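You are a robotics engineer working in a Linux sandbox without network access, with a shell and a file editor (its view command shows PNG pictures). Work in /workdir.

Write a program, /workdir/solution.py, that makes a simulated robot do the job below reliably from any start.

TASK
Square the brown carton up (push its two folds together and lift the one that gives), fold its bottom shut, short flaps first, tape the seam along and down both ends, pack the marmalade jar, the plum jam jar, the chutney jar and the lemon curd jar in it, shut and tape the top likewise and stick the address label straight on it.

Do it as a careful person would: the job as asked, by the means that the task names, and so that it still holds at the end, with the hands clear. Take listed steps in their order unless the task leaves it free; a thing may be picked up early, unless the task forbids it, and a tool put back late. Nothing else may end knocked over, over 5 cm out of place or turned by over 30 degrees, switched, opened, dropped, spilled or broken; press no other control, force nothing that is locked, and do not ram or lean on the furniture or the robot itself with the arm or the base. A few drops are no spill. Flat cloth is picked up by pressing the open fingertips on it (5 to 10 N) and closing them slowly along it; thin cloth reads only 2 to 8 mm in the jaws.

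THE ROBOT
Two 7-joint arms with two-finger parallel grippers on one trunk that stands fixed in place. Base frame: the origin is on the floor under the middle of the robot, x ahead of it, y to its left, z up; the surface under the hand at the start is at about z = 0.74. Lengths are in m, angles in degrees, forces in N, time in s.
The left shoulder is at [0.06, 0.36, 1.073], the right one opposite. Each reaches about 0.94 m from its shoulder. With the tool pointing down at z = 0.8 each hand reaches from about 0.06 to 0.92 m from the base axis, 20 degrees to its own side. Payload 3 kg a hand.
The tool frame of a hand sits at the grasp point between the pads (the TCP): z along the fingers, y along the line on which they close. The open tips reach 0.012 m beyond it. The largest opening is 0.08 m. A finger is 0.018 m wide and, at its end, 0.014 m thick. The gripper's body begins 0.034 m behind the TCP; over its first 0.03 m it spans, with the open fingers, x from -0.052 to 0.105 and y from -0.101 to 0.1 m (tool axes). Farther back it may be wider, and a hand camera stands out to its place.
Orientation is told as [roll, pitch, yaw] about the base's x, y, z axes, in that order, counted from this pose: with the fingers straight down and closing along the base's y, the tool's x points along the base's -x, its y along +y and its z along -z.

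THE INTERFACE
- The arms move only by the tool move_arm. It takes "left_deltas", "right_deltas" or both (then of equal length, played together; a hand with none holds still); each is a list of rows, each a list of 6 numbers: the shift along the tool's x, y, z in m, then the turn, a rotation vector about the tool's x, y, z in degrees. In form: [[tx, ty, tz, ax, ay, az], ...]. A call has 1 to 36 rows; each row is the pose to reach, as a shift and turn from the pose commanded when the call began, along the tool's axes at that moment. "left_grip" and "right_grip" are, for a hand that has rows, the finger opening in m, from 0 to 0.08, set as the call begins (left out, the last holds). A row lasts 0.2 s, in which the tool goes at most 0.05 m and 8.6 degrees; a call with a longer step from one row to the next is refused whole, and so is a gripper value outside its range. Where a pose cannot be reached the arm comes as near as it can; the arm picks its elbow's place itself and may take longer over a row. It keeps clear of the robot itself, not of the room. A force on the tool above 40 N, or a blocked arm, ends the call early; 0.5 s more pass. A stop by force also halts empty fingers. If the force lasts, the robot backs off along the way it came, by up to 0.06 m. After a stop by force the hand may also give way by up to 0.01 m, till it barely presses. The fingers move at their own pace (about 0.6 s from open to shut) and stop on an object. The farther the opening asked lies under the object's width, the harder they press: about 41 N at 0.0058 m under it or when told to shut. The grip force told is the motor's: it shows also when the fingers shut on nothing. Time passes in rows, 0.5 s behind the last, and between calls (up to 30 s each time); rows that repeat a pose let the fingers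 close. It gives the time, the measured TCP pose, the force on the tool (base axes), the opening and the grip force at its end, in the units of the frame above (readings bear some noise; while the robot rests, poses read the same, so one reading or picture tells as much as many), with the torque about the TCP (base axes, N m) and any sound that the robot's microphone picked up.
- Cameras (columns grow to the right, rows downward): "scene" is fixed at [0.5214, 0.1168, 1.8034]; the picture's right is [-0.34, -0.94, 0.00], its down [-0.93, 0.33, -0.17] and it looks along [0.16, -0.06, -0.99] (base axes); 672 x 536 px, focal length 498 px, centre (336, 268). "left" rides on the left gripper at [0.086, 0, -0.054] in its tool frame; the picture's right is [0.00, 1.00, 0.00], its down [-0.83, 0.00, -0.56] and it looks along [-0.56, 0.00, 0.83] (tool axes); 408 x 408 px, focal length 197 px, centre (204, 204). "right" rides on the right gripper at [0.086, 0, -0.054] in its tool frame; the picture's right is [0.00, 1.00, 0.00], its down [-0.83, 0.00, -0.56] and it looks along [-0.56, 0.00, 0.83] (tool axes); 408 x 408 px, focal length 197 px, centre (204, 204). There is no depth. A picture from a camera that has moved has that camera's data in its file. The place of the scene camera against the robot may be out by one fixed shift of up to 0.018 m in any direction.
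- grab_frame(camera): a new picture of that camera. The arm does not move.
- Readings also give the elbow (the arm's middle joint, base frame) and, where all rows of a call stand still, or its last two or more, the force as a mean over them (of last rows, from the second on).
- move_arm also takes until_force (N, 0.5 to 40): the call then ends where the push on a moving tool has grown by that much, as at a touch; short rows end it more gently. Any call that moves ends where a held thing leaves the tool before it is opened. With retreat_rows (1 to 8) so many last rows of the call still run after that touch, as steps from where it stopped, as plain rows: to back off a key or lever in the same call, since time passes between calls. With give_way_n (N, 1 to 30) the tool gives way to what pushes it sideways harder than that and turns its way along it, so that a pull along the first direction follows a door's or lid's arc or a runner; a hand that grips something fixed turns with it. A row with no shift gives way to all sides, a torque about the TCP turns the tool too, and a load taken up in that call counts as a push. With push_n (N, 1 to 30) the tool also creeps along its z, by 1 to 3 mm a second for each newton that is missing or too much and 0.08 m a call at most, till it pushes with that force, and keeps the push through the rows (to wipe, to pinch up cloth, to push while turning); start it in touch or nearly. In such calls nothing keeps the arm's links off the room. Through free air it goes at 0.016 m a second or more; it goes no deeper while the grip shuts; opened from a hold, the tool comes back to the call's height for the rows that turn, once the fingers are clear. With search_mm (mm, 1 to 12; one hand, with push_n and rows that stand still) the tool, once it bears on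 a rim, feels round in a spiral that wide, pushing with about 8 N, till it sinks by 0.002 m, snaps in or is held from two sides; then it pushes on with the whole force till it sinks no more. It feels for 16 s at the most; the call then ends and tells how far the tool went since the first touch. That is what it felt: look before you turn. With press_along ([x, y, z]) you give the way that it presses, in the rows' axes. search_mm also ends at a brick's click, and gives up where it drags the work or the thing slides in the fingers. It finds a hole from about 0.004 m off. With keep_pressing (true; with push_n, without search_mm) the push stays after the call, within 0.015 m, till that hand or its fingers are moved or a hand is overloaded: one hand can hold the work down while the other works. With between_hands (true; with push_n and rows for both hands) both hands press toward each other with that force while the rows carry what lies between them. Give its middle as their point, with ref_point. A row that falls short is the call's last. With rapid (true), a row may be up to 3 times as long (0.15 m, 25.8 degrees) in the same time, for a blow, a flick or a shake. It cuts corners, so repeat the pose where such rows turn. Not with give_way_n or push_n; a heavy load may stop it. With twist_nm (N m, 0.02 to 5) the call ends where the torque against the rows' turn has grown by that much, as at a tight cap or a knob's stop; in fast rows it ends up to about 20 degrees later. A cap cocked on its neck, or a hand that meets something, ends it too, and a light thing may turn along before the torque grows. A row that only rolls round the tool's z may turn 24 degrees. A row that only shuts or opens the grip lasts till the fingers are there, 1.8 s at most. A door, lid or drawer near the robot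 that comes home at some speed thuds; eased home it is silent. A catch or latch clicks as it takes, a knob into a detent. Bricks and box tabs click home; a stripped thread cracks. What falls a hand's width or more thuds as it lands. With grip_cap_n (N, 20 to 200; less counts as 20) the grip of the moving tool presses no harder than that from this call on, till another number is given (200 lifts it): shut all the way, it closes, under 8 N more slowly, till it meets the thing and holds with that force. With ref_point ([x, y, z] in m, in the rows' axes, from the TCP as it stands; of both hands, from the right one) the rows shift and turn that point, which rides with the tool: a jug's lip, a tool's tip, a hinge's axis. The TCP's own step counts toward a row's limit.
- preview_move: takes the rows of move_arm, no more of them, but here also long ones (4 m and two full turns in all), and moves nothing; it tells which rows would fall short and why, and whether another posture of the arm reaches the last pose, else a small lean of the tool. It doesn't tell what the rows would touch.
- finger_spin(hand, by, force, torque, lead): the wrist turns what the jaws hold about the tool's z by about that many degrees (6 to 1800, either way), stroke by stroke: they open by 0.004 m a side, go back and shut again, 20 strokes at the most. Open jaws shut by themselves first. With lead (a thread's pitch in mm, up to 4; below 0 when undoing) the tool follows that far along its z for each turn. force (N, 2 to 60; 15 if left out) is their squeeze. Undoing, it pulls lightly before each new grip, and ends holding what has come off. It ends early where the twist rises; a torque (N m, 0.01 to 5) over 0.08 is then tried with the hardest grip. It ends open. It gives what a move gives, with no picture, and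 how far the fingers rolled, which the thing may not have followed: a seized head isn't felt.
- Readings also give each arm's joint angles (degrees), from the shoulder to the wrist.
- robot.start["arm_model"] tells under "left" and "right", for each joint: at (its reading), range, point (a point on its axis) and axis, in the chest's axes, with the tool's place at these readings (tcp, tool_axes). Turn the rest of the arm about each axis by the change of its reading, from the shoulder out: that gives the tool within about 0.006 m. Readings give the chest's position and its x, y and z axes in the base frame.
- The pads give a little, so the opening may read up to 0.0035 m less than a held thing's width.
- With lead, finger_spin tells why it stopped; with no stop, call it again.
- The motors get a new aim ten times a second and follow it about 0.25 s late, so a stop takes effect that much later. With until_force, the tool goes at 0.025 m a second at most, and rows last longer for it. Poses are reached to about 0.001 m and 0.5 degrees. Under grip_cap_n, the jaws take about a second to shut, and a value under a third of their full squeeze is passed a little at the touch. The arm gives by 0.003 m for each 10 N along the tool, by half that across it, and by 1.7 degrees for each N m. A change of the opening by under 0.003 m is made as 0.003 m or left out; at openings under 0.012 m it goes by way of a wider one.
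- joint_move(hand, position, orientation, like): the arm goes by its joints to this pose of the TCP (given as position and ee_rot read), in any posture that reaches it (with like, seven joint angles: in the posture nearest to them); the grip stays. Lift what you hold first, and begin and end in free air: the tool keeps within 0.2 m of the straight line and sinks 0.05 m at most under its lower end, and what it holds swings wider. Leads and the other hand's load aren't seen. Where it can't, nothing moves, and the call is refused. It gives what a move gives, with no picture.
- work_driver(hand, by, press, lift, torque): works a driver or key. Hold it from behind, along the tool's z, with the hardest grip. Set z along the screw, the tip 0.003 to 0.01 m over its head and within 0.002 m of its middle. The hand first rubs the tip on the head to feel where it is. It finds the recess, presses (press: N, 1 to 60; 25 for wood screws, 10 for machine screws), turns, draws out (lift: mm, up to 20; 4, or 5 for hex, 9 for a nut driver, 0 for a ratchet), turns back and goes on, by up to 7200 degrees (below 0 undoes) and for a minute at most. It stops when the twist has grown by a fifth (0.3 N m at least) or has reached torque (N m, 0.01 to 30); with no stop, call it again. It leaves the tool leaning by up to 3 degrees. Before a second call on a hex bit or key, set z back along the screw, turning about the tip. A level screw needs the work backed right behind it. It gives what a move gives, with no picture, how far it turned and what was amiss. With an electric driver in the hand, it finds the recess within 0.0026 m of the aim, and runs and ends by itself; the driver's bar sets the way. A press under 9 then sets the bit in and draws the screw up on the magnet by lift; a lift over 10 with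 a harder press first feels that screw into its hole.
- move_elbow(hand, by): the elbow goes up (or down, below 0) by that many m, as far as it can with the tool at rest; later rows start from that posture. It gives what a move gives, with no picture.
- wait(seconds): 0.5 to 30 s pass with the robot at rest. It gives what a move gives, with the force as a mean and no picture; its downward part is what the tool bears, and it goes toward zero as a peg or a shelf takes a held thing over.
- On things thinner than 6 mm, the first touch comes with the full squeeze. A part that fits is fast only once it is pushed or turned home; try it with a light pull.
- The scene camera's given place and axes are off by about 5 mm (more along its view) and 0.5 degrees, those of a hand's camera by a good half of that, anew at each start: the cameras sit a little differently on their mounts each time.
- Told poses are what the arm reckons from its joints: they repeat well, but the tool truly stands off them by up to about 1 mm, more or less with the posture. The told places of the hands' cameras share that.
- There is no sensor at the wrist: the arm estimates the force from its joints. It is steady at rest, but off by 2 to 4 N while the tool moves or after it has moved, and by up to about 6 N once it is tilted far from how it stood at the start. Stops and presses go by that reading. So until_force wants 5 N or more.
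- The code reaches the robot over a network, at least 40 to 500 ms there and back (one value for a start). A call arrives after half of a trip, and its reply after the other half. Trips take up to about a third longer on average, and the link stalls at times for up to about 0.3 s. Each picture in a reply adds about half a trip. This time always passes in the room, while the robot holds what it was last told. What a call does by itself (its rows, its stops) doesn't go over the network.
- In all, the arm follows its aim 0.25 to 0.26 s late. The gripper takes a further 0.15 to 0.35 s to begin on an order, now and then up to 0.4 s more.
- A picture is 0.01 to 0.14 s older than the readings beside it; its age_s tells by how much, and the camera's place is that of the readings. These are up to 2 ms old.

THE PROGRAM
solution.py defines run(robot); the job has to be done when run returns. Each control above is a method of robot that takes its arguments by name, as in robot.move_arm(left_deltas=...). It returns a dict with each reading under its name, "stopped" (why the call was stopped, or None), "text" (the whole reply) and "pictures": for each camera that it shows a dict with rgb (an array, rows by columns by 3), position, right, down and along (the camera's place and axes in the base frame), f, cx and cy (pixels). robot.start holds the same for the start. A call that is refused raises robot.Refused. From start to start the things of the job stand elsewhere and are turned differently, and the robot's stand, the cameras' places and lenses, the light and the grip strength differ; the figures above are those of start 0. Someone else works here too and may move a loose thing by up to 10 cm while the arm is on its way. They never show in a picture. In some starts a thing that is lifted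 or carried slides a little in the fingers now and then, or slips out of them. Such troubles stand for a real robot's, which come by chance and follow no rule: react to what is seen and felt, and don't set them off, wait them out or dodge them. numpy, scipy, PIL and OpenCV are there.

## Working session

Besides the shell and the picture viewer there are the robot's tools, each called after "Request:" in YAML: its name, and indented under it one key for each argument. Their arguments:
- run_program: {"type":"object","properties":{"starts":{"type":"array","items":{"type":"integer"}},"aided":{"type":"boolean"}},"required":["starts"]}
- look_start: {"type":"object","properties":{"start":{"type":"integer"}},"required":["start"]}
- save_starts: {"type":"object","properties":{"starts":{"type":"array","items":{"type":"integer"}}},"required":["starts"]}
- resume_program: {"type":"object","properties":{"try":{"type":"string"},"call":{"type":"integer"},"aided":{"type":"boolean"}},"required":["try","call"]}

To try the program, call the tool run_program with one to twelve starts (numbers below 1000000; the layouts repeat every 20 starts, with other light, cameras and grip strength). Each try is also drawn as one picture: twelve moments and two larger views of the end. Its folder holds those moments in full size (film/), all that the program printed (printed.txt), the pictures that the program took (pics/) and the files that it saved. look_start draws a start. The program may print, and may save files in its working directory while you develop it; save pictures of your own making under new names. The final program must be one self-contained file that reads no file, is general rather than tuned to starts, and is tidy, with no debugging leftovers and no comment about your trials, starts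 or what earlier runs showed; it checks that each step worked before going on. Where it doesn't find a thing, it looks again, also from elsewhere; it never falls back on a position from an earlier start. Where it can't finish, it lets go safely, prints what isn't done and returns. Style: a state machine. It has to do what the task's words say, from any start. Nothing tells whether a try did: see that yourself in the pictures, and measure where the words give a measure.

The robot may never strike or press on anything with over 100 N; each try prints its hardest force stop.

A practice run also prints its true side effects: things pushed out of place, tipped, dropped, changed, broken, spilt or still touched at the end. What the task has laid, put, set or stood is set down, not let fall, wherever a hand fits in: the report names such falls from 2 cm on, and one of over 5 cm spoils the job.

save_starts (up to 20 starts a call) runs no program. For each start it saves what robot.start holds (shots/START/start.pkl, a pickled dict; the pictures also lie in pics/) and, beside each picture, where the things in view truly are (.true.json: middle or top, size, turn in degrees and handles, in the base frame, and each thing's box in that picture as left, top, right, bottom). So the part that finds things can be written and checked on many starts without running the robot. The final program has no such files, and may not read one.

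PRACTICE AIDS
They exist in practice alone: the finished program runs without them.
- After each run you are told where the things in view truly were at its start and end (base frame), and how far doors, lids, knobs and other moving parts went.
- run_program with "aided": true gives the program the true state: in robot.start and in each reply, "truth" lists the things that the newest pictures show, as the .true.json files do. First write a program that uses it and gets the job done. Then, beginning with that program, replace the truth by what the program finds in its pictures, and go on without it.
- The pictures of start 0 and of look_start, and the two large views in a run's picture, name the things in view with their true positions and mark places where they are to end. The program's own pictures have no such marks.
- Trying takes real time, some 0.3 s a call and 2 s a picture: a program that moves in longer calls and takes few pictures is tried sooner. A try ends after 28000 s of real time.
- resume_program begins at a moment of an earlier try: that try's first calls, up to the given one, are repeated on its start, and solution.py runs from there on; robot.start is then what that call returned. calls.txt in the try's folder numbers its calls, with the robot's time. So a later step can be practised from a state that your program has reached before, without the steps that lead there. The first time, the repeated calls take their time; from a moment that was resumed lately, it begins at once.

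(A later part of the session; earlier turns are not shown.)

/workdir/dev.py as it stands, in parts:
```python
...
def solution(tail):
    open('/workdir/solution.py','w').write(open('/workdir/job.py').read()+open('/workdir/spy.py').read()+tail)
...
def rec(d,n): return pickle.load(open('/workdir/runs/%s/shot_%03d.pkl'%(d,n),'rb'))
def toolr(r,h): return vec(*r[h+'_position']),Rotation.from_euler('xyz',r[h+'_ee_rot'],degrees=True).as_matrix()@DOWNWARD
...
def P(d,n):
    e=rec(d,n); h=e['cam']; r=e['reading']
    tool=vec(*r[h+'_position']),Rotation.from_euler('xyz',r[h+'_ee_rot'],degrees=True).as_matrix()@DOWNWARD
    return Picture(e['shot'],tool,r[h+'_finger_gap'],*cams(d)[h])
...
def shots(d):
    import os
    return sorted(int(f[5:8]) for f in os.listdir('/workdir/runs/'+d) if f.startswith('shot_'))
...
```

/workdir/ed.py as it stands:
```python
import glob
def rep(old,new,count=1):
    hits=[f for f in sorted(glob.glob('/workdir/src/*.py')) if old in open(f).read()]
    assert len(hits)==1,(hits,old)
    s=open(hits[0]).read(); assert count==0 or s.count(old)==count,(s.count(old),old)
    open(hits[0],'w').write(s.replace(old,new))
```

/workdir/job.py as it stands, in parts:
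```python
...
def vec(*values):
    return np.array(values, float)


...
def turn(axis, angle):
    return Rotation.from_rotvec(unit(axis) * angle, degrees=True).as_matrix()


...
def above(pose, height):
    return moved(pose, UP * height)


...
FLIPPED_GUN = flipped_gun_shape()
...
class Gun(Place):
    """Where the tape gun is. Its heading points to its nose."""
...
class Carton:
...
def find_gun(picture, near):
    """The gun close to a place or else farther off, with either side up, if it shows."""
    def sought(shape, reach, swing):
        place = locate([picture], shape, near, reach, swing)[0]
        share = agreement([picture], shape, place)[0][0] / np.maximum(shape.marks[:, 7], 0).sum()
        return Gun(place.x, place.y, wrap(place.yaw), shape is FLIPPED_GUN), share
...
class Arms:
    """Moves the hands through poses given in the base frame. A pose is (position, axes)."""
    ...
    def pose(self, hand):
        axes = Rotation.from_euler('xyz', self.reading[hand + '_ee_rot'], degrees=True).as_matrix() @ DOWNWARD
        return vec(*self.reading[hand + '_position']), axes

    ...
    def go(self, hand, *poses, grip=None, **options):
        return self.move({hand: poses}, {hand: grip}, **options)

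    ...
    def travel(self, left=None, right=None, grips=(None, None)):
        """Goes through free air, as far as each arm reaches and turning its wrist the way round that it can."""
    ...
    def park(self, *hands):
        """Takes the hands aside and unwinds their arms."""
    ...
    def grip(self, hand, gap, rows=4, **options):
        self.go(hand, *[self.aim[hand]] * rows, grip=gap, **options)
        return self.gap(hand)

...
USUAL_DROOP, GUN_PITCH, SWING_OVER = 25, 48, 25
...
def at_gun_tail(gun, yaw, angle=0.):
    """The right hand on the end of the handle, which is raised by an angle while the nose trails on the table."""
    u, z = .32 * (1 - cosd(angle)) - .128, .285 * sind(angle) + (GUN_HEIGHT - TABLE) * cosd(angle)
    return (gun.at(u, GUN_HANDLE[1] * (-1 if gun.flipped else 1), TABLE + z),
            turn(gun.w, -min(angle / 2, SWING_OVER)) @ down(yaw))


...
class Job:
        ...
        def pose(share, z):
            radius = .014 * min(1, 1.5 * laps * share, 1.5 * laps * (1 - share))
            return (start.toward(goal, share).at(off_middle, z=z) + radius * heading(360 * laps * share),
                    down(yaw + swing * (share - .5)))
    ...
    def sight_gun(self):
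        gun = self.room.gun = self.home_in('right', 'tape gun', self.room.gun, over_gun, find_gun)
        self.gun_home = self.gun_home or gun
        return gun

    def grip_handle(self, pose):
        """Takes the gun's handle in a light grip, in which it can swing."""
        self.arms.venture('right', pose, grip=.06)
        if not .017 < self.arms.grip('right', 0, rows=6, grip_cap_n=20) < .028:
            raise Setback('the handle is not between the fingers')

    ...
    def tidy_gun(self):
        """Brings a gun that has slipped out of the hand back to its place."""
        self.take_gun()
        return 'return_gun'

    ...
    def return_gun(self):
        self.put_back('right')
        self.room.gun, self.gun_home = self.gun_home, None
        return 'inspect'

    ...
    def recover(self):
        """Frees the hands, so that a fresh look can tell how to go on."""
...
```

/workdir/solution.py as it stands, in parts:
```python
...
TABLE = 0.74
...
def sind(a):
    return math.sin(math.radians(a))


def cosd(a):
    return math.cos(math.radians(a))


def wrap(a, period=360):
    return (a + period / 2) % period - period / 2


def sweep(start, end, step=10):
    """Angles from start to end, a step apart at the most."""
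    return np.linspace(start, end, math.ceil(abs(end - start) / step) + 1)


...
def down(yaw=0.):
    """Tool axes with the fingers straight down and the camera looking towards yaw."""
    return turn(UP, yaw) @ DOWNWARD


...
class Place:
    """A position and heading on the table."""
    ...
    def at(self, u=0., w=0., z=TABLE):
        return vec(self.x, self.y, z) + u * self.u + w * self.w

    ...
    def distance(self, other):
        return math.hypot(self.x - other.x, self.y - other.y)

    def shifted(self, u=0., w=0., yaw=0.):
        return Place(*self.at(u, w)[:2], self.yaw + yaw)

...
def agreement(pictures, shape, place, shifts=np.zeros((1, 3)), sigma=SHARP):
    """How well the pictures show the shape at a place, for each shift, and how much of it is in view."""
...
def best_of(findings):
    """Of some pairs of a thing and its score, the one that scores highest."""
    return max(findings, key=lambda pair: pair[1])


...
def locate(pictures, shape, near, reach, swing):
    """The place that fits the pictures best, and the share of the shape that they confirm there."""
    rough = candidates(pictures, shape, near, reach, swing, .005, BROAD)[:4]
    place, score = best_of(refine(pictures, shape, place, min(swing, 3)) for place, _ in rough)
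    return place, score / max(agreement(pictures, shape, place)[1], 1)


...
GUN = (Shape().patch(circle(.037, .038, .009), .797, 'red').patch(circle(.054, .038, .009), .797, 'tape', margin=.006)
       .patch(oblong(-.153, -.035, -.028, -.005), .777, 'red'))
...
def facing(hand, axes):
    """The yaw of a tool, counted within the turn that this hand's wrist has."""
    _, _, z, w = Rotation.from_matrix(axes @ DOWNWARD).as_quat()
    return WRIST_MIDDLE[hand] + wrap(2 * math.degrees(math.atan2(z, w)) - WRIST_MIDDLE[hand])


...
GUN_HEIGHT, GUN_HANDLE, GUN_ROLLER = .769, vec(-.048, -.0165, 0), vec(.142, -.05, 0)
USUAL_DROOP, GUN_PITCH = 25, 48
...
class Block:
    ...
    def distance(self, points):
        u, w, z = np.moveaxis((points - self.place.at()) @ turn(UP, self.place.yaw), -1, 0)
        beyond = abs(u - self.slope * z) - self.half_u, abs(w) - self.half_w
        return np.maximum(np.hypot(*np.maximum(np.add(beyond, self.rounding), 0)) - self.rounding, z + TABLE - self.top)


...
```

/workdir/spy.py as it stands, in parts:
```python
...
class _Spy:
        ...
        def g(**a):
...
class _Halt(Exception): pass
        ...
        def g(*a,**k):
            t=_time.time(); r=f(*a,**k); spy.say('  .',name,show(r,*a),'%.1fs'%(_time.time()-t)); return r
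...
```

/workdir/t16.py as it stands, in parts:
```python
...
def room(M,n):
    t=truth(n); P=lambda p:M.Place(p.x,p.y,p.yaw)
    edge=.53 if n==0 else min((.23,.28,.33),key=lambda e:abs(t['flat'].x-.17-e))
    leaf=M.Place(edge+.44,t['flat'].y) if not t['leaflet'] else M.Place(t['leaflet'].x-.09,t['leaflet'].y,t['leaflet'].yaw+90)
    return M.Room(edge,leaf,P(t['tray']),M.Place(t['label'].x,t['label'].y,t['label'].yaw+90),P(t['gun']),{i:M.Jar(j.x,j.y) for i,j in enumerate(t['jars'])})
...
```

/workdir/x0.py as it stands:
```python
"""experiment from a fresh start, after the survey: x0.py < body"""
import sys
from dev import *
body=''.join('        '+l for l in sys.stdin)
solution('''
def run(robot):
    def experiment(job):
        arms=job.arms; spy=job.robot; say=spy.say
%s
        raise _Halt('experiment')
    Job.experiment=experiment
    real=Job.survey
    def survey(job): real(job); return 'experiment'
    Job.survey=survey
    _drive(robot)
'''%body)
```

View /workdir/v/a.png

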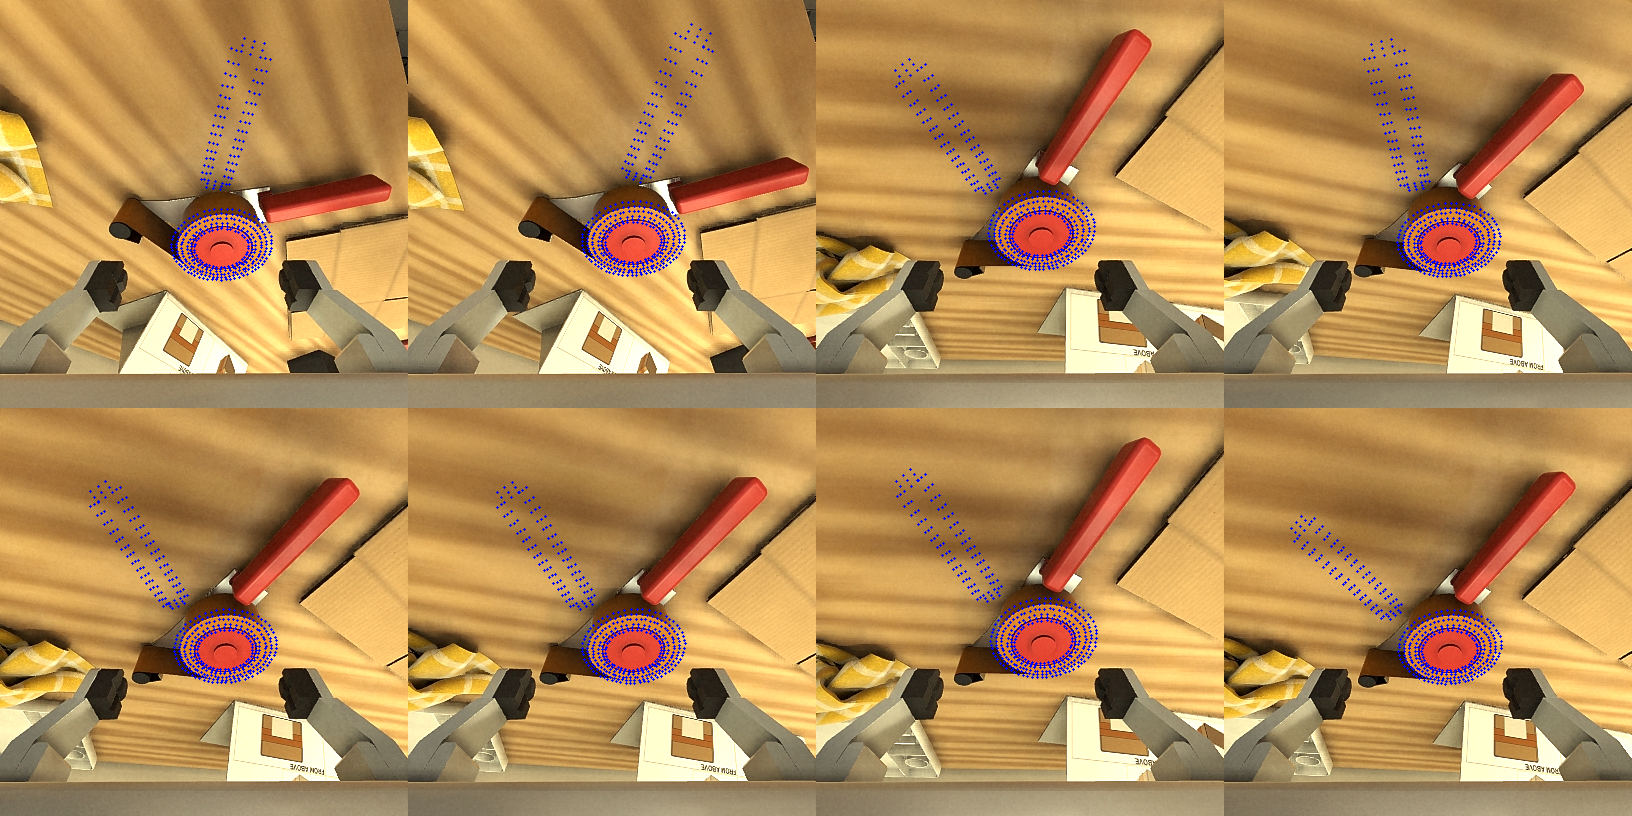

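```bash
cd /workdir; grep -n "def candidates" -A48 src/c_match.py; grep -n "def gun_shape" -B2 -A16 src/d_things.py; grep -n "^GUN" -A6 src/d_things.py;  grep -v "locate" runs/081_start0/trace.txt | sed 's/np.float64//g' | cut -c1-170 | sed -n 18,36p
```

```text
89:def candidates(pictures, shape, near, reach, swing, cell, sigma):
90-    """The best place at each heading within a reach and a swing, best first, with its score."""
91-    steps = np.arange(-round(reach / cell), round(reach / cell) + 1) * cell
92-    shifts = grid(steps, steps).reshape(-1, 3)
93-    pitch = math.degrees(1.5 * cell / np.linalg.norm(shape.marks[:, :2], axis=1).max())
94-    found = []
95-    for yaw in near.yaw + pitch * np.arange(-round(swing / pitch), round(swing / pitch) + 1):
96-        scores = agreement(pictures, shape, replace(near, yaw=yaw), shifts, sigma)[0]
97-        x, y, _ = shifts[np.argmax(scores)]
98-        found.append((Place(near.x + x, near.y + y, yaw), scores.max()))
99-    return sorted(found, key=lambda pair: -pair[1])
100-
101-
102-def refine(pictures, shape, place, swing):
103-    for cell, sigma in ((.002, BROAD), (.001, SHARP), (.0004, SHARP)):
104-        place, score = candidates(pictures, shape, place, 3 * cell, swing * cell / .002, cell, sigma)[0]
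105-    return place, score
106-
107-
108-def locate(pictures, shape, near, reach, swing):
109-    """The place that fits the pictures best, and the share of the shape that they confirm there."""
110-    rough = candidates(pictures, shape, near, reach, swing, .005, BROAD)[:4]
111-    place, score = best_of(refine(pictures, shape, place, min(swing, 3)) for place, _ in rough)
112-    return place, score / max(agreement(pictures, shape, place)[1], 1)
12:GUN = (Shape().patch(circle(.037, .038, .009), .797, 'red').patch(circle(.054, .038, .009), .797, 'tape', margin=.006)
13-       .patch(oblong(-.153, -.035, -.028, -.005), .777, 'red'))
14-TRAY = Shape().patch(oblong(-.09, .09, -.09, .09), .752, 'tray', margin=.006)
15-LEAFLET = Shape().patch(oblong(0, .04, -.21, .21), .742, 'white', margin=.006)
16-LID = Shape().patch(circle(.0235), JAR_TOP, 'lid')
17-LUMP = Shape().patch(circle(.028), .768, 'jam', edge=0, margin=.012)
18-
   17 t48.2 m R [0.657, -0.721, 0.969] F[0.5, 0.0, -0.5] g0.0601 q[-9, 35, -28, 88, 18, 61, 69] 
   18 t51.6 m R [0.48, -0.55, 1.1] F[0.9, -0.9, -0.6] g0.0601 q[-2, -17, -21, 132, -7, 65, -19] 
== tidy_gun call 18 t52
   19 t54.2 m R [0.67, -0.548, 0.909] F[0.5, 0.4, 0.2] g0.0801 q[-2, 27, -17, 107, 10, 47, -29] 
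  . find_gun Gun(x=(0.7296000000000001), y=(-0.5850000000000001), yaw=(70.01054926463709), flipped=True) 14.5s
   21 t72.2 m R [0.73, -0.585, 1.0] F[0.9, -0.2, -0.8] g0.0801 q[-14, 32, -6, 84, 3, 65, -90] 
  . find_gun Gun(x=(0.7256000000000001), y=(-0.5824), yaw=(69.90234130595911), flipped=True) 11.3s
   23 t85.8 m R [0.666, -0.696, 0.89] F[0.2, 0.1, -0.9] g0.0801 q[-21, 37, -9, 92, 7, 51, -103] 
   24 t91.9 m R [0.667, -0.697, 0.77] F[0.6, 0.1, 0.2] g0.0601 q[-23, 50, -7, 90, 8, 41, -104] 
   25 t95.5 m R [0.667, -0.697, 0.77] F[0.7, 0.0, 0.0] g0.0220 q[-23, 50, -7, 90, 8, 41, -104] 
   26 t100.1 m R [0.666, -0.697, 1.169] F[0.8, 0.7, -4.2] g0.0220 q[-22, 27, -10, 66, 4, 87, -101] 
   27 t105.9 m R [0.718, -0.458, 1.184] F[1.2, -0.8, -3.7] g0.0220 q[15, 40, -33, 49, -2, 108, 116] 
   28 t109.6 m R [0.817, -0.462, 1.045] F[0.4, 1.2, -4.5] g0.0220 q[4, 37, -23, 76, 40, 64, 100] 
   29 t115.6 m R [0.648, -0.665, 0.771] F[0.1, -0.2, 2.2] g0.0220 q[0, 50, -30, 97, 35, 42, 82] 
   30 t117.4 m R [0.647, -0.665, 0.77] F[-0.4, 1.0, -0.3] g0.0601 q[0, 50, -30, 98, 35, 42, 82] 
   31 t119.8 m R [0.647, -0.664, 0.969] F[0.2, 0.2, -0.1] g0.0601 q[6, 31, -40, 98, 23, 59, 89] 
   32 t125.2 m R [0.698, -0.603, 0.909] F[0.7, -0.2, -0.2] g0.0801 q[-16, 34, -6, 95, 4, 52, -74] 
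  . find_gun Gun(x=(0.7236000000000001), y=(-0.548), yaw=(50.541039793389785), flipped=False) 0.2s
   34 t126.5 m R [0.706, -0.596, 0.909] F[0.0, -0.9, 0.1] g0.0801 q[-15, 35, -6, 93, 4, 52, -73] 
```

```bash
cd /workdir && python3 - <<'E'
from dev import *
solution('''
def run(robot):
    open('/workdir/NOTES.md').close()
    arms=Arms(robot); goal=Gun(.5474,-.4256,50); yaw=50
    def see(tag):
        r=robot.grab_frame(camera='right'); g=[t for t in r.get('truth',[]) if 'gun' in t['name']]
        if g:
            d=vec(*g[0]['middle'])-arms.pose('right')[0]
            print(tag,'angle %.1f len %.4f w %.3f'%(math.degrees(math.atan2(-d[2],d@goal.u)),math.hypot(d[2],d@goal.u),d@goal.w),'grip',arms.reading['right_grasp_force'],'z %.3f'%arms.pose('right')[0][2])
        else: print(tag,'unseen')
    see('lifted')
    point,axes=above(at_gun_tail(goal,yaw,80),.16)
    arms.travel(right=(point,turn(goal.w,2*SWING_OVER)@axes)); see('leaning back')
    arms.go('right',(arms.aim['right'][0],axes)); see('swung')
    arms.go('right',above(at_gun_tail(goal,yaw,80),.06)); see('lower')
    arms.grip('right',0,rows=10); see('2 s later')
    arms.go('right',(arms.aim['right'][0],turn(goal.w,2*SWING_OVER)@axes)); see('back')
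    arms.grip('right',0,rows=6,grip_cap_n=200); see('hard')
    arms.go('right',(arms.aim['right'][0],axes)); see('swung hard')
    arms.grip('right',0,rows=10); see('2 s later')
''')
E
```

```text
(no output)
```

Request:
resume_program:
  try: "081_start13"
  call: 69
  aided: true

```text
start 13: the program crashed; ended at 239 s after 1 calls; force stops 0; side effects: parcel gun is still touched; picture: runs/082_start13/film.png
truly, at the start (base frame, m): brown carton middle [0.518, -0.041, 0.742], turned -106.0 degrees; marmalade jar middle [0.431, 0.357, 0.771], turned -113.0 degrees; brown carton inside top [0.475, -0.028, 0.818], turned -106.0 degrees; plum jam jar middle [0.415, 0.277, 0.771], turned -104.0 degrees; chutney jar middle [0.512, 0.341, 0.771], turned -95.0 degrees; lemon curd jar middle [0.495, 0.26, 0.771], turned -86.0 degrees; address label middle [0.651, 0.201, 0.815], turned -80.0 degrees; red tray middle [0.463, 0.309, 0.746], turned -101.0 degrees; brown carton left bottom flap middle [0.445, 0.012, 0.748], turned to 0.0 degrees (shut 90.0, open 0.0); brown carton front bottom flap middle [0.433, -0.015, 0.742], turned to 0.0 degrees (shut 90.0, open 0.0); brown carton back bottom flap middle [0.39, -0.159, 0.751], turned to 0.0 degrees (shut 90.0, open 0.0); orange t-shirt middle [0.559, 0.614, 0.772], its own corners (two of the hem, then the upper outer ends) [[0.471, 0.606, 0.742], [0.544, 0.619, 0.741], [0.604, 0.516, 0.741], [0.5, 0.69, 0.741]], the middle of its top edge [0.646, 0.591, 0.742], 21% lying open; brown carton left wall middle [0.526, -0.012, 0.748], turned to 2.0 degrees (shut 90.0, open 0.0); brown carton back wall middle [0.475, -0.184, 0.751], turned to 178.0 degrees (shut 90.0, open 0.0); brown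 carton left top flap middle [0.608, -0.036, 0.748], turned to 0.0 degrees (shut 90.0, open 0.0); brown carton front top flap middle [0.603, -0.066, 0.742], turned to 0.0 degrees (shut 90.0, open 0.0)
truly, at the end (base frame, m): brown carton middle [0.517, -0.04, 0.742], turned -106.0 degrees; marmalade jar middle [0.431, 0.357, 0.771], turned -113.0 degrees; plum jam jar middle [0.415, 0.277, 0.771], turned -104.0 degrees; chutney jar middle [0.512, 0.341, 0.771], turned -95.0 degrees; lemon curd jar middle [0.495, 0.26, 0.771], turned -86.0 degrees; address label middle [0.651, 0.201, 0.815], turned -80.0 degrees; red tape gun middle [0.608, -0.538, 1.031], turned 134.0 degrees; yellow tea towel middle [0.688, -0.687, 0.768], its own corners [[0.685, -0.73, 0.741], [0.656, -0.808, 0.741], [0.738, -0.692, 0.741], [0.734, -0.553, 0.741]], 19% lying open
truly, parts that move: brown carton left bottom flap turns from 90 (shut) to 0 (open) degrees: 0 at the start, 0 to 0 on the way, 0 at the end; brown carton front bottom flap turns from 90 (shut) to 0 (open) degrees: 0 at the start, 0 to 0 on the way, -0 at the end; brown carton back bottom flap turns from 90 (shut) to 0 (open) degrees: 0 at the start, 0 to 0 on the way, 0 at the end; brown carton left wall turns from 90 (shut) to 0 (open) degrees: 2 at the start, 2 to 2 on the way, 2 at the end; brown carton back wall turns from 90 (shut) to 0 (open) degrees: 178 at the start, 178 to 178 on the way, 178 at the end; brown carton left top flap turns from 90 (shut) to 0 (open) degrees: 0 at the start, 0 to 0 on the way, 0 at the end; brown carton front top flap turns from 90 (shut) to 0 (open) degrees: 0 at the start, 0 to 0 on the way, -0 at the end; brown carton back top flap turns from 90 (shut) to 0 (open) degrees: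 0 at the start, 0 to 0.5 on the way, 0.4 at the end
Traceback (most recent call last):
  File "solution.py", line 1901, in run
    see('lifted')
    ~~~^^^^^^^^^^
  File "solution.py", line 1898, in see
    d=vec(*g[0]['middle'])-arms.pose('right')[0]
           ~~~~^^^^^^^^^^
KeyError: 'middle'
```

```bash
cd /workdir && sed -i "s/if 'gun' in t\['name'\]\]/if 'gun' in t['name'] and 'middle' in t]/; s/r=robot.grab_frame(camera='right'); g=\[t for t in r.get('truth',\[\])/g=[t for c in ('right','scene') for t in robot.grab_frame(camera=c).get('truth',[])/" solution.py && tail -22 solution.py | head -8
```

```text
    except Exception: spy.say(_tb.format_exc()); print(_tb.format_exc()[-600:])
    print(' '.join(h[0] for h in job.history if h[0]!='inspect'))

def run(robot):
    open('/workdir/NOTES.md').close()
    arms=Arms(robot); goal=Gun(.5474,-.4256,50); yaw=50
    def see(tag):
        g=[t for c in ('right','scene') for t in robot.grab_frame(camera=c).get('truth',[]) if 'gun' in t['name'] and 'middle' in t]
```

Request:
resume_program:
  try: "081_start13"
  call: 69
  aided: true

```text
start 13: the program ran to its end; ended at 262 s after 26 calls; force stops 0; side effects: parcel gun is still touched; picture: runs/083_start13/film.png
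truly, at the start (base frame, m): brown carton middle [0.518, -0.041, 0.742], turned -106.0 degrees; marmalade jar middle [0.431, 0.357, 0.771], turned -113.0 degrees; brown carton inside top [0.475, -0.028, 0.818], turned -106.0 degrees; plum jam jar middle [0.415, 0.277, 0.771], turned -104.0 degrees; chutney jar middle [0.512, 0.341, 0.771], turned -95.0 degrees; lemon curd jar middle [0.495, 0.26, 0.771], turned -86.0 degrees; address label middle [0.651, 0.201, 0.815], turned -80.0 degrees; red tray middle [0.463, 0.309, 0.746], turned -101.0 degrees; brown carton left bottom flap middle [0.445, 0.012, 0.748], turned to 0.0 degrees (shut 90.0, open 0.0); brown carton front bottom flap middle [0.433, -0.015, 0.742], turned to 0.0 degrees (shut 90.0, open 0.0); brown carton back bottom flap middle [0.39, -0.159, 0.751], turned to 0.0 degrees (shut 90.0, open 0.0); orange t-shirt middle [0.559, 0.614, 0.772], its own corners (two of the hem, then the upper outer ends) [[0.471, 0.606, 0.742], [0.544, 0.619, 0.741], [0.604, 0.516, 0.741], [0.5, 0.69, 0.741]], the middle of its top edge [0.646, 0.591, 0.742], 21% lying open; brown carton left wall middle [0.526, -0.012, 0.748], turned to 2.0 degrees (shut 90.0, open 0.0); brown carton back wall middle [0.475, -0.184, 0.751], turned to 178.0 degrees (shut 90.0, open 0.0); brown carton left top flap middle [0.608, -0.036, 0.748], turned to 0.0 degrees (shut 90.0, open 0.0); brown carton front top flap middle [0.603, -0.066, 0.742], turned to 0.0 degrees (shut 90.0, open 0.0)
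truly, at the end (base frame, m): marmalade jar middle [0.431, 0.357, 0.771], turned -113.0 degrees; brown carton inside top [0.474, -0.027, 0.819], turned -106.0 degrees; plum jam jar middle [0.415, 0.277, 0.771], turned -104.0 degrees; chutney jar middle [0.512, 0.341, 0.771], turned -95.0 degrees; lemon curd jar middle [0.495, 0.26, 0.771], turned -86.0 degrees; address label middle [0.651, 0.201, 0.815], turned -80.0 degrees; red tape gun middle [0.668, -0.278, 0.945], turned 50.0 degrees; brown carton back top flap middle [0.561, -0.209, 0.751], turned to 0.4 degrees (shut 90.0, open 0.0); carton leaflet middle [0.882, -0.133, 0.873], turned -104.0 degrees; brown carton back wall middle [0.475, -0.184, 0.751], turned to 178.0 degrees (shut 90.0, open 0.0); brown carton front top flap middle [0.603, -0.065, 0.742], turned to -0.0 degrees (shut 90.0, open 0.0)
truly, parts that move: brown carton left bottom flap turns from 90 (shut) to 0 (open) degrees: 0 at the start, 0 to 0 on the way, 0 at the end; brown carton front bottom flap turns from 90 (shut) to 0 (open) degrees: 0 at the start, 0 to 0 on the way, 0 at the end; brown carton back bottom flap turns from 90 (shut) to 0 (open) degrees: 0 at the start, 0 to 0 on the way, 0 at the end; brown carton left wall turns from 90 (shut) to 0 (open) degrees: 2 at the start, 2 to 2 on the way, 2 at the end; brown carton back wall turns from 90 (shut) to 0 (open) degrees: 178 at the start, 178 to 178 on the way, 178 at the end; brown carton left top flap turns from 90 (shut) to 0 (open) degrees: 0 at the start, 0 to 0 on the way, 0 at the end; brown carton front top flap turns from 90 (shut) to 0 (open) degrees: 0 at the start, 0 to 0 on the way, -0 at the end; brown carton back top flap turns from 90 (shut) to 0 (open) degrees: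 0.4 at the start, 0.4 to 0.4 on the way, 0.4 at the end
lifted unseen
leaning back unseen
swung unseen
lower unseen
2 s later unseen
back unseen
hard unseen
swung hard unseen
2 s later unseen
```

```bash
cd /workdir && cp job_079.py solution.py && python3 - <<'E'
from ed import rep
rep("for reach, swing, least in ((.03, 12, .3), (.3, 180, .2)):\n        gun, quality = best_of(sought(shape, reach, swing) for shape in (GUN, FLIPPED_GUN))",
    "for reach, least in ((.09, .3), (.3, .2)):\n        gun, quality = best_of(sought(shape, reach) for shape in (GUN, FLIPPED_GUN))")
rep("def sought(shape, reach, swing):\n        place = locate([picture], shape, near, reach, swing)[0]","def sought(shape, reach):\n        place = locate([picture], shape, near, reach, 180)[0]")
rep("USUAL_DROOP, GUN_PITCH, SWING_OVER = 25, 48, 25","USUAL_DROOP, GUN_PITCH = 25, 48")
rep("""    u, z = .32 * (1 - cosd(angle)) - .128, .285 * sind(angle) + (GUN_HEIGHT - TABLE) * cosd(angle)
    return (gun.at(u, GUN_HANDLE[1] * (-1 if gun.flipped else 1), TABLE + z),
            turn(gun.w, -min(angle / 2, SWING_OVER)) @ down(yaw))""",
"""    u, z = .32 * (1 - cosd(angle)) - .12, .295 * sind(angle) + (GUN_HEIGHT - TABLE) * cosd(angle)
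    return gun.at(u, GUN_HANDLE[1] * (-1 if gun.flipped else 1), TABLE + z), turn(gun.w, -.4 * angle) @ down(yaw)""")
rep("""        arms.go('right', above(at_gun_tail(gun, yaw), .4), step=.02)
        goal = self.room.gun = Gun(self.gun_home.x, self.gun_home.y - .03, 50)
        yaw = goal.yaw - 180 * ((abs(gun.yaw - yaw) > 90) != gun.flipped)
        point, axes = above(at_gun_tail(goal, yaw, 80), .16)
        arms.travel(right=(point, turn(goal.w, 2 * SWING_OVER) @ axes))
        arms.go('right', (arms.aim['right'][0], axes), above(at_gun_tail(goal, yaw, 80), .02))
        arms.go('right', *(at_gun_tail(goal, yaw, angle) for angle in sweep(75, 0, 3)))
""","""        arms.go('right', above(at_gun_tail(gun, yaw), .3), step=.02)
        arms.go('right', *[above(at_gun_tail(gun, yaw), .42)] * 3, grip=0, grip_cap_n=200, step=.02)
        goal = self.room.gun = Gun(self.gun_home.x, self.gun_home.y - .03, 50)
        yaw = goal.yaw - 180 * ((abs(gun.yaw - yaw) > 90) != gun.flipped)
        arms.travel(right=above(at_gun_tail(goal, yaw, 78), .15))
        arms.go('right', above(at_gun_tail(goal, yaw, 78), .02), *(at_gun_tail(goal, yaw, angle) for angle in sweep(72, 0, 3)))
""")
E
cat > t20.py <<'E'
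from dev import *
import time,re,glob
d='081_start13'
for n in [n for n in shots(d) if n>78][:5]:
    p=P(d,n); t=time.time(); g=find_gun(p,Place(.55,-.42,30)); print(n,'%.4f %.4f %.1f'%(g.x,g.y,g.yaw),g.flipped,'%.1fs'%(time.time()-t))
for d in sorted(glob.glob('runs/078_start*')):
    d=d[5:]
    for n in shots(d):
        e=rec(d,n)
        if e['tag']=='take_gun':
            p=P(d,n); tp=toolr(e['reading'],'right'); yaw=wrap(facing('right',tp[1])); near=Place(*tp[0][:2],yaw).shifted(.048,.0165)
            a,q=locate([p],GUN,near,.03,12); g=find_gun(p,near)
            sh=agreement([p],GUN,a)[0][0]/np.maximum(GUN.marks[:,7],0).sum()
            print(d,n,'old %.4f %.4f %.1f share %.2f'%(a.x,a.y,a.yaw,sh),'new-old %.4f %.1f'%(g.distance(a),g.yaw-a.yaw),g.flipped)
E
python3 t20.py
```

```text
81 0.5350 -0.3780 -27.1 False 0.8s
93 0.5346 -0.3784 -27.1 False 1.1s
105 0.5340 -0.3774 -26.1 False 1.0s
107 0.5340 -0.3774 -26.3 False 1.2s
118 0.5340 -0.3760 -27.4 False 1.1s
078_start207 74 old 0.4711 -0.6183 13.0 share 0.57 new-old 0.0000 0.0 False
078_start207 267 old 0.4759 -0.6157 13.8 share 0.56 new-old 0.0000 -0.0 False
078_start213 97 old 0.5494 -0.3954 1.8 share 0.56 new-old 0.0000 0.0 False
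078_start217 63 old 0.4571 -0.6249 6.4 share 0.57 new-old 0.0000 0.0 False
078_start217 268 old 0.4617 -0.6248 6.7 share 0.57 new-old 0.0000 0.0 False
078_start220 64 old 0.7175 -0.5249 5.2 share 0.55 new-old 0.0000 0.0 False
078_start220 268 old 0.7232 -0.5210 5.1 share 0.54 new-old 0.0003 -0.1 False
078_start221 66 old 0.5429 -0.4973 6.6 share 0.58 new-old 0.0000 0.0 False
078_start221 268 old 0.5455 -0.4954 7.0 share 0.58 new-old 0.0000 -0.0 False
078_start221 301 old 0.5313 -0.5225 20.6 share 0.61 new-old 0.0000 0.0 False
078_start221 303 old 0.5316 -0.5225 19.9 share 0.57 new-old 0.0000 0.0 False
078_start222 66 old 0.4692 -0.6165 16.6 share 0.58 new-old 0.0000 0.0 False
078_start222 262 old 0.4711 -0.6134 16.7 share 0.58 new-old 0.0000 0.0 False
078_start224 53 old 0.5594 -0.6376 -8.2 share 0.57 new-old 0.0000 0.0 False
078_start224 258 old 0.5635 -0.6373 -7.7 share 0.58 new-old 0.0000 0.0 False
078_start225 64 old 0.5370 -0.5289 3.4 share 0.58 new-old 0.0000 -0.0 False
078_start225 268 old 0.5395 -0.5285 3.7 share 0.58 new-old 0.0000 -0.0 False
078_start226 64 old 0.4361 -0.5357 10.3 share 0.58 new-old 0.0000 0.0 False
078_start226 291 old 0.4401 -0.5339 10.5 share 0.57 new-old 0.0000 0.0 False
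078_start228 64 old 0.4856 -0.5221 -11.5 share 0.57 new-old 0.0000 -0.0 False
078_start228 266 old 0.4900 -0.5197 -10.6 share 0.56 new-old 0.0000 -0.0 False
```

```bash
cd /workdir && python3 x0.py <<'E'
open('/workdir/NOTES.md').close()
job.carton=job.guesses[0]
def lay(goal):
    gun=job.sight_gun(); yaw=wrap(gun.yaw,180)
    arms.travel(right=above(at_gun_tail(gun,yaw),.12))
    job.grip_handle(at_gun_tail(gun,yaw))
    arms.go('right', above(at_gun_tail(gun, yaw), .3), step=.02)
    arms.go('right', *[above(at_gun_tail(gun, yaw), .42)] * 3, grip=0, grip_cap_n=200, step=.02)
    yaw=goal.yaw-180*(((abs(gun.yaw-yaw)>90)!=gun.flipped)!=goal.flipped)
    arms.travel(right=above(at_gun_tail(goal, yaw, 78), .15))
    arms.go('right', above(at_gun_tail(goal, yaw, 78), .02), *(at_gun_tail(goal, yaw, angle) for angle in sweep(72, 0, 3)))
    arms.grip('right',.06)
    arms.go('right',above(arms.aim['right'],.2)); arms.park('right')
    job.room.gun=goal
home=job.sight_gun(); say('home',home,'edge',job.room.edge)
for case in ([(70,True)],[(135,True)],[(-125,False),(-20,True)])[:1 if home.x>.65 else 3]:
    say('#### case',case)
    try:
        for H,f in case: lay(Gun(max(home.x,.47),home.y-(.03 if home.x>.65 else .08),H,f))
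    except (Setback,spy.Refused) as e: say('SETUP FAILED',e); print('setup',case,e); job.recover(); 
    job.room.gun=home; job.gun_home=home
    for k in range(2):
        try:
            job.tidy_gun(); job.return_gun(); print(case,'ok'); break
        except (Setback,spy.Refused) as e: print(case,e); job.recover()
    job.gun_home=home
E
```

```text
(no output)
```

Request:
run_program:
  starts: [0,13,11]
  aided: true

```text
start 0: the program ran to its end; ended at 173 s after 64 calls; force stops 0; side effects: none; picture: runs/084_start0/film.png
truly, at the start (base frame, m): brown carton middle [0.704, -0.175, 0.742], turned -79.0 degrees; marmalade jar middle [0.624, 0.238, 0.771], turned -119.0 degrees; brown carton inside top [0.66, -0.184, 0.818], turned -79.0 degrees; plum jam jar middle [0.6, 0.16, 0.771], turned -110.0 degrees; chutney jar middle [0.702, 0.214, 0.771], turned -101.0 degrees; lemon curd jar middle [0.678, 0.136, 0.771], turned -92.0 degrees; address label middle [0.847, 0.098, 0.815], turned -85.0 degrees; brown carton left bottom flap middle [0.614, -0.162, 0.748], turned to 0.0 degrees (shut 90.0, open 0.0); brown carton front bottom flap middle [0.616, -0.192, 0.742], turned to 0.0 degrees (shut 90.0, open 0.0); red tray middle [0.651, 0.187, 0.746], turned -107.0 degrees; brown carton left wall middle [0.698, -0.145, 0.748], turned to 2.0 degrees (shut 90.0, open 0.0); brown carton back bottom flap middle [0.645, -0.339, 0.751], turned to 0.0 degrees (shut 90.0, open 0.0); brown carton back wall middle [0.732, -0.322, 0.751], turned to 178.0 degrees (shut 90.0, open 0.0); brown carton left top flap middle [0.781, -0.129, 0.748], turned to 0.0 degrees (shut 90.0, open 0.0); brown carton front top flap middle [0.791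, -0.158, 0.742], turned to 0.0 degrees (shut 90.0, open 0.0); brown carton back top flap middle [0.819, -0.305, 0.751], turned to 0.0 degrees (shut 90.0, open 0.0)
truly, at the end (base frame, m): marmalade jar middle [0.624, 0.238, 0.771], turned -119.0 degrees; brown carton inside top [0.66, -0.183, 0.819], turned -79.0 degrees; plum jam jar middle [0.6, 0.16, 0.771], turned -110.0 degrees; chutney jar middle [0.702, 0.214, 0.771], turned -101.0 degrees; lemon curd jar middle [0.678, 0.136, 0.771], turned -92.0 degrees; address label middle [0.847, 0.098, 0.815], turned -85.0 degrees; red tray middle [0.651, 0.187, 0.746], turned -107.0 degrees; red tape gun middle [0.723, -0.524, 0.769], turned 6.0 degrees; brown carton back bottom flap middle [0.645, -0.339, 0.751], turned to 0.0 degrees (shut 90.0, open 0.0)
truly, parts that move: brown carton left bottom flap turns from 90 (shut) to 0 (open) degrees: 0 at the start, 0 to 0 on the way, 0 at the end; brown carton front bottom flap turns from 90 (shut) to 0 (open) degrees: 0 at the start, 0 to 0 on the way, -0 at the end; brown carton left wall turns from 90 (shut) to 0 (open) degrees: 2 at the start, 2 to 2 on the way, 2 at the end; brown carton back bottom flap turns from 90 (shut) to 0 (open) degrees: 0 at the start, 0 to 0 on the way, 0 at the end; brown carton back wall turns from 90 (shut) to 0 (open) degrees: 178 at the start, 178 to 178 on the way, 178 at the end; brown carton left top flap turns from 90 (shut) to 0 (open) degrees: 0 at the start, 0 to 0 on the way, 0 at the end; brown carton front top flap turns from 90 (shut) to 0 (open) degrees: 0 at the start, 0 to 0 on the way, -0 at the end; brown carton back top flap turns from 90 (shut) to 0 (open) degrees: 0 at the start, 0 to 0 on the way, 0 at the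 end
[(70, True)] stopped in row 6 (right hand): the held thing left the tool; the commanded pose is now the measured one
[(70, True)] ok
halted at experiment call 64
survey experiment

start 13: the program ran to its end; ended at 419 s after 146 calls; force stops 0; side effects: none; picture: runs/084_start13/film.png
truly, at the start (base frame, m): brown carton middle [0.518, -0.041, 0.742], turned -106.0 degrees; marmalade jar middle [0.431, 0.357, 0.771], turned -113.0 degrees; brown carton inside top [0.475, -0.028, 0.818], turned -106.0 degrees; plum jam jar middle [0.415, 0.277, 0.771], turned -104.0 degrees; chutney jar middle [0.512, 0.341, 0.771], turned -95.0 degrees; lemon curd jar middle [0.495, 0.26, 0.771], turned -86.0 degrees; address label middle [0.651, 0.201, 0.815], turned -80.0 degrees; red tray middle [0.463, 0.309, 0.746], turned -101.0 degrees; brown carton left bottom flap middle [0.445, 0.012, 0.748], turned to 0.0 degrees (shut 90.0, open 0.0); brown carton front bottom flap middle [0.433, -0.015, 0.742], turned to 0.0 degrees (shut 90.0, open 0.0); brown carton back bottom flap middle [0.39, -0.159, 0.751], turned to 0.0 degrees (shut 90.0, open 0.0); orange t-shirt middle [0.559, 0.614, 0.772], its own corners (two of the hem, then the upper outer ends) [[0.471, 0.606, 0.742], [0.544, 0.619, 0.741], [0.604, 0.516, 0.741], [0.5, 0.69, 0.741]], the middle of its top edge [0.646, 0.591, 0.742], 21% lying open; brown carton left wall middle [0.526, -0.012, 0.748], turned to 2.0 degrees (shut 90.0, open 0.0); brown carton back wall middle [0.475, -0.184, 0.751], turned to 178.0 degrees (shut 90.0, open 0.0); brown carton left top flap middle [0.608, -0.036, 0.748], turned to 0.0 degrees (shut 90.0, open 0.0); brown carton front top flap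 middle [0.603, -0.066, 0.742], turned to 0.0 degrees (shut 90.0, open 0.0)
truly, at the end (base frame, m): marmalade jar middle [0.431, 0.357, 0.771], turned -113.0 degrees; brown carton inside top [0.471, -0.024, 0.818], turned -103.0 degrees; plum jam jar middle [0.415, 0.277, 0.771], turned -104.0 degrees; chutney jar middle [0.512, 0.341, 0.771], turned -95.0 degrees; lemon curd jar middle [0.495, 0.26, 0.771], turned -86.0 degrees; address label middle [0.651, 0.201, 0.815], turned -80.0 degrees; red tape gun middle [0.556, -0.396, 0.769], turned 2.0 degrees; yellow tea towel middle [0.688, -0.687, 0.768], its own corners [[0.685, -0.73, 0.741], [0.656, -0.808, 0.741], [0.738, -0.692, 0.741], [0.734, -0.553, 0.741]], 19% lying open
truly, parts that move: brown carton left bottom flap turns from 90 (shut) to 0 (open) degrees: 0 at the start, 0 to 0 on the way, 0 at the end; brown carton front bottom flap turns from 90 (shut) to 0 (open) degrees: 0 at the start, 0 to 0 on the way, 0 at the end; brown carton back bottom flap turns from 90 (shut) to 0 (open) degrees: 0 at the start, 0 to 0 on the way, 0 at the end; brown carton left wall turns from 90 (shut) to 0 (open) degrees: 2 at the start, 2 to 2 on the way, 2 at the end; brown carton back wall turns from 90 (shut) to 0 (open) degrees: 178 at the start, 178 to 178 on the way, 178 at the end; brown carton left top flap turns from 90 (shut) to 0 (open) degrees: 0 at the start, 0 to 0 on the way, 0 at the end; brown carton front top flap turns from 90 (shut) to 0 (open) degrees: 0 at the start, 0 to 0 on the way, 0 at the end; brown carton back top flap turns from 90 (shut) to 0 (open) degrees: 0 at the start, 0 to 0.5 on the way, 0.5 at the end
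[(70, True)] ok
[(135, True)] ok
[(-125, False), (-20, True)] ok
halted at experiment call 146
survey experiment

start 11: the program ran to its end; ended at 491 s after 168 calls; force stops 0; side effects: none; picture: runs/084_start11/film.png
truly, at the start (base frame, m): marmalade jar middle [0.348, 0.088, 0.771], turned -19.0 degrees; brown carton inside top [0.378, -0.33, 0.818], turned 2.0 degrees; plum jam jar middle [0.429, 0.078, 0.771], turned -10.0 degrees; chutney jar middle [0.359, 0.169, 0.771], turned -1.0 degrees; lemon curd jar middle [0.44, 0.159, 0.771], turned 8.0 degrees; address label middle [0.563, 0.066, 0.815], turned -97.0 degrees; brown carton back bottom flap middle [0.529, -0.368, 0.751], turned to 0.0 degrees (shut 90.0, open 0.0); brown carton back wall middle [0.526, -0.28, 0.751], turned to 178.0 degrees (shut 90.0, open 0.0); brown carton back top flap middle [0.522, -0.191, 0.751], turned to 0.0 degrees (shut 90.0, open 0.0); brown carton front bottom flap middle [0.38, -0.374, 0.742], turned to 0.0 degrees (shut 90.0, open 0.0); label feeder middle [0.588, 0.062, 0.777], turned -97.0 degrees; red tape gun middle [0.451, -0.537, 0.769], turned -14.0 degrees; brown carton left bottom flap middle [0.349, -0.372, 0.748], turned to 0.0 degrees (shut 90.0, open 0.0); brown carton left wall middle [0.346, -0.287, 0.748], turned to 2.0 degrees (shut 90.0, open 0.0); carton leaflet middle [0.807, -0.223, 0.873], turned -85.0 degrees; brown carton front top flap middle [0.373, -0.197, 0.742], turned to 0.0 degrees (shut 90.0, open 0.0)
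truly, at the end (base frame, m): marmalade jar middle [0.348, 0.088, 0.771], turned -19.0 degrees; brown carton inside top [0.378, -0.33, 0.818], turned 2.0 degrees; plum jam jar middle [0.429, 0.078, 0.771], turned -10.0 degrees; chutney jar middle [0.359, 0.169, 0.771], turned -1.0 degrees; lemon curd jar middle [0.44, 0.159, 0.771], turned 8.0 degrees; address label middle [0.563, 0.066, 0.815], turned -97.0 degrees; red tape gun middle [0.454, -0.537, 0.769], turned -13.0 degrees; red tray middle [0.394, 0.123, 0.746], turned -7.0 degrees; label feeder middle [0.588, 0.062, 0.777], turned -97.0 degrees; brown carton back bottom flap middle [0.529, -0.368, 0.751], turned to 0.0 degrees (shut 90.0, open 0.0); brown carton front bottom flap middle [0.38, -0.374, 0.742], turned to 0.0 degrees (shut 90.0, open 0.0); brown carton left bottom flap middle [0.349, -0.372, 0.748], turned to 0.0 degrees (shut 90.0, open 0.0); brown carton back wall middle [0.526, -0.28, 0.751], turned to 178.0 degrees (shut 90.0, open 0.0)
truly, parts that move: brown carton back bottom flap turns from 90 (shut) to 0 (open) degrees: 0 at the start, 0 to 0 on the way, 0 at the end; brown carton back wall turns from 90 (shut) to 0 (open) degrees: 178 at the start, 178 to 178 on the way, 178 at the end; brown carton back top flap turns from 90 (shut) to 0 (open) degrees: 0 at the start, 0 to 0 on the way, 0 at the end; brown carton front bottom flap turns from 90 (shut) to 0 (open) degrees: 0 at the start, 0 to 0 on the way, 0 at the end; brown carton left bottom flap turns from 90 (shut) to 0 (open) degrees: 0 at the start, 0 to 0 on the way, 0 at the end; brown carton left wall turns from 90 (shut) to 0 (open) degrees: 2 at the start, 2 to 2 on the way, 2 at the end; brown carton front top flap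 turns from 90 (shut) to 0 (open) degrees: 0 at the start, 0 to 0 on the way, 0 at the end; brown carton left top flap turns from 90 (shut) to 0 (open) degrees: 0 at the start, 0 to 0 on the way, 0 at the end
[(70, True)] stopped in row 32 (right hand): the held thing left the tool; the commanded pose is now the measured one
[(70, True)] ok
[(135, True)] ok
[(-125, False), (-20, True)] stopped in row 8 (right hand): the held thing left the tool; the commanded pose is now the measured one
[(-125, False), (-20, True)] ok
halted at experiment call 168
survey experiment
```

```bash
cd /workdir && cp job_079.py solution.py; for s in 0 11; do grep -v "locate" runs/084_start$s/trace.txt | sed 's/np.float64//g' | cut -c1-150 | grep -B7 -A1 "STOP stopped in row [0-9]* (right hand): the held\|STOP.*the held" | grep -v SETBACK;  grep -A16 "== recover" runs/084_start$s/trace.txt | grep -E "find_gun"| sed 's/np.float64//g' | cut -c1-150; done
```

```text
   33 t108.3 m R [0.698, -0.601, 0.908] F[0.7, 0.5, 0.9] g0.0801 q[-14, 34, -8, 95, 6, 52, -74] 
  . find_gun Gun(x=(0.7294), y=(-0.5426000000000001), yaw=(50.0), flipped=False) 0.9s
   35 t110.3 m R [0.711, -0.588, 0.909] F[-0.3, -0.9, -0.1] g0.0801 q[-13, 35, -7, 93, 5, 53, -72] 
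  . find_gun Gun(x=(0.7298), y=(-0.542), yaw=(50.324623876033854), flipped=False) 0.9s
   37 t112.4 m R [0.712, -0.588, 0.909] F[-0.3, -0.6, -0.2] g0.0801 q[-13, 35, -7, 92, 5, 53, -73] 
   38 t118.5 m R [0.711, -0.587, 0.769] F[-0.1, -0.4, 0.4] g0.0601 q[-15, 49, -5, 91, 6, 40, -73] 
   39 t122.1 m R [0.711, -0.587, 0.769] F[-1.2, -0.1, 0.8] g0.0220 q[-14, 49, -5, 91, 6, 40, -73] 
   40 t123.8 m R [0.711, -0.587, 0.862] F[0.6, -0.2, -0.5] g0.0198 q[-14, 39, -6, 93, 5, 48, -73] STOP stopped in row 6 (right hand): the held thing l
  . find_gun Gun(x=(0.7272), y=(-0.5660000000000001), yaw=(50.10820795867795), flipped=False) 1.0s
  . find_gun Gun(x=(0.4674000000000001), y=(-0.6062), yaw=(69.57771742992531), flipped=True) 13.8s
   23 t77.7 m R [0.409, -0.713, 0.89] F[1.2, -1.2, -0.4] g0.0799 q[-6, 12, -39, 138, 13, 34, -124] 
   24 t83.2 m R [0.41, -0.712, 0.769] F[-0.6, 0.5, -1.2] g0.0599 q[-16, 30, -24, 134, 34, 21, -139] 
   25 t87.0 m R [0.41, -0.713, 0.769] F[-1.5, 0.9, -1.5] g0.0221 q[-17, 30, -24, 134, 34, 21, -139] 
   26 t90.7 m R [0.41, -0.713, 1.069] F[-0.2, -1.8, -6.2] g0.0219 q[-3, -11, -40, 128, -9, 61, -108] 
   27 t93.2 m R [0.41, -0.713, 1.189] F[-0.4, -0.7, -7.6] g0.0219 q[0, -16, -40, 114, -10, 78, -106] 
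   28 t99.1 m R [0.547, -0.475, 1.184] F[1.1, -1.4, -6.0] g0.0219 q[-12, -18, -9, 126, 30, 64, 97] 
   29 t106.2 m R [0.384, -0.67, 0.773] F[1.6, 0.1, -0.4] g0.0000 q[-24, 23, -16, 144, 26, 14, 67] STOP stopped in row 32 (right hand): the held thing 
  . find_gun Gun(x=(0.4788000000000001), y=(-0.5444), yaw=(53.57086263637254), flipped=False) 0.9s
  . find_gun Gun(x=(0.4104000000000001), y=(-0.5722000000000002), yaw=(9.746639371800597), flipped=False) 1.7s
```

```bash
cd /workdir && grep -v "locate" runs/084_start11/trace.txt | sed 's/np.float64//g' | grep -B7 "row 8 (right hand): the" | grep -v SETBACK | cut -c1-130 | tail -12; grep -E "g0.0(0|1)" runs/084_start13/trace.txt | cut -c1-100 | head
```

```text
  . find_gun Gun(x=(0.4628000000000001), y=(-0.5572000000000001), yaw=(49.458960206610215), flipped=False) 1.3s
   139 t424.9 m R [0.444, -0.606, 0.909] F[0.8, 0.4, -2.3] g0.0799 q[7, 0, -40, 146, 0, 34, -82] 
   140 t431.2 m R [0.444, -0.605, 0.769] F[-0.7, -0.4, -0.9] g0.0599 q[-7, 25, -20, 142, 32, 16, -105] 
   141 t435.4 m R [0.444, -0.605, 0.769] F[-0.4, -0.3, -0.6] g0.0219 q[-7, 25, -20, 142, 31, 16, -105] 
   142 t437.7 m R [0.444, -0.606, 0.879] F[0.3, -1.8, -7.7] g0.0219 q[7, 6, -39, 146, 7, 29, -86] 
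   143 t440.0 m R [0.444, -0.604, 1.069] F[-2.1, -1.1, -7.1] g0.0219 q[6, -20, -36, 136, -13, 61, -71] 
== return_gun call 143 t440
   144 t442.5 m R [0.398, -0.542, 1.039] F[-0.8, 0.8, -0.9] g0.0000 q[-7, -28, -20, 150, -12, 57, -6] heard: thud STOP stopped in 
```

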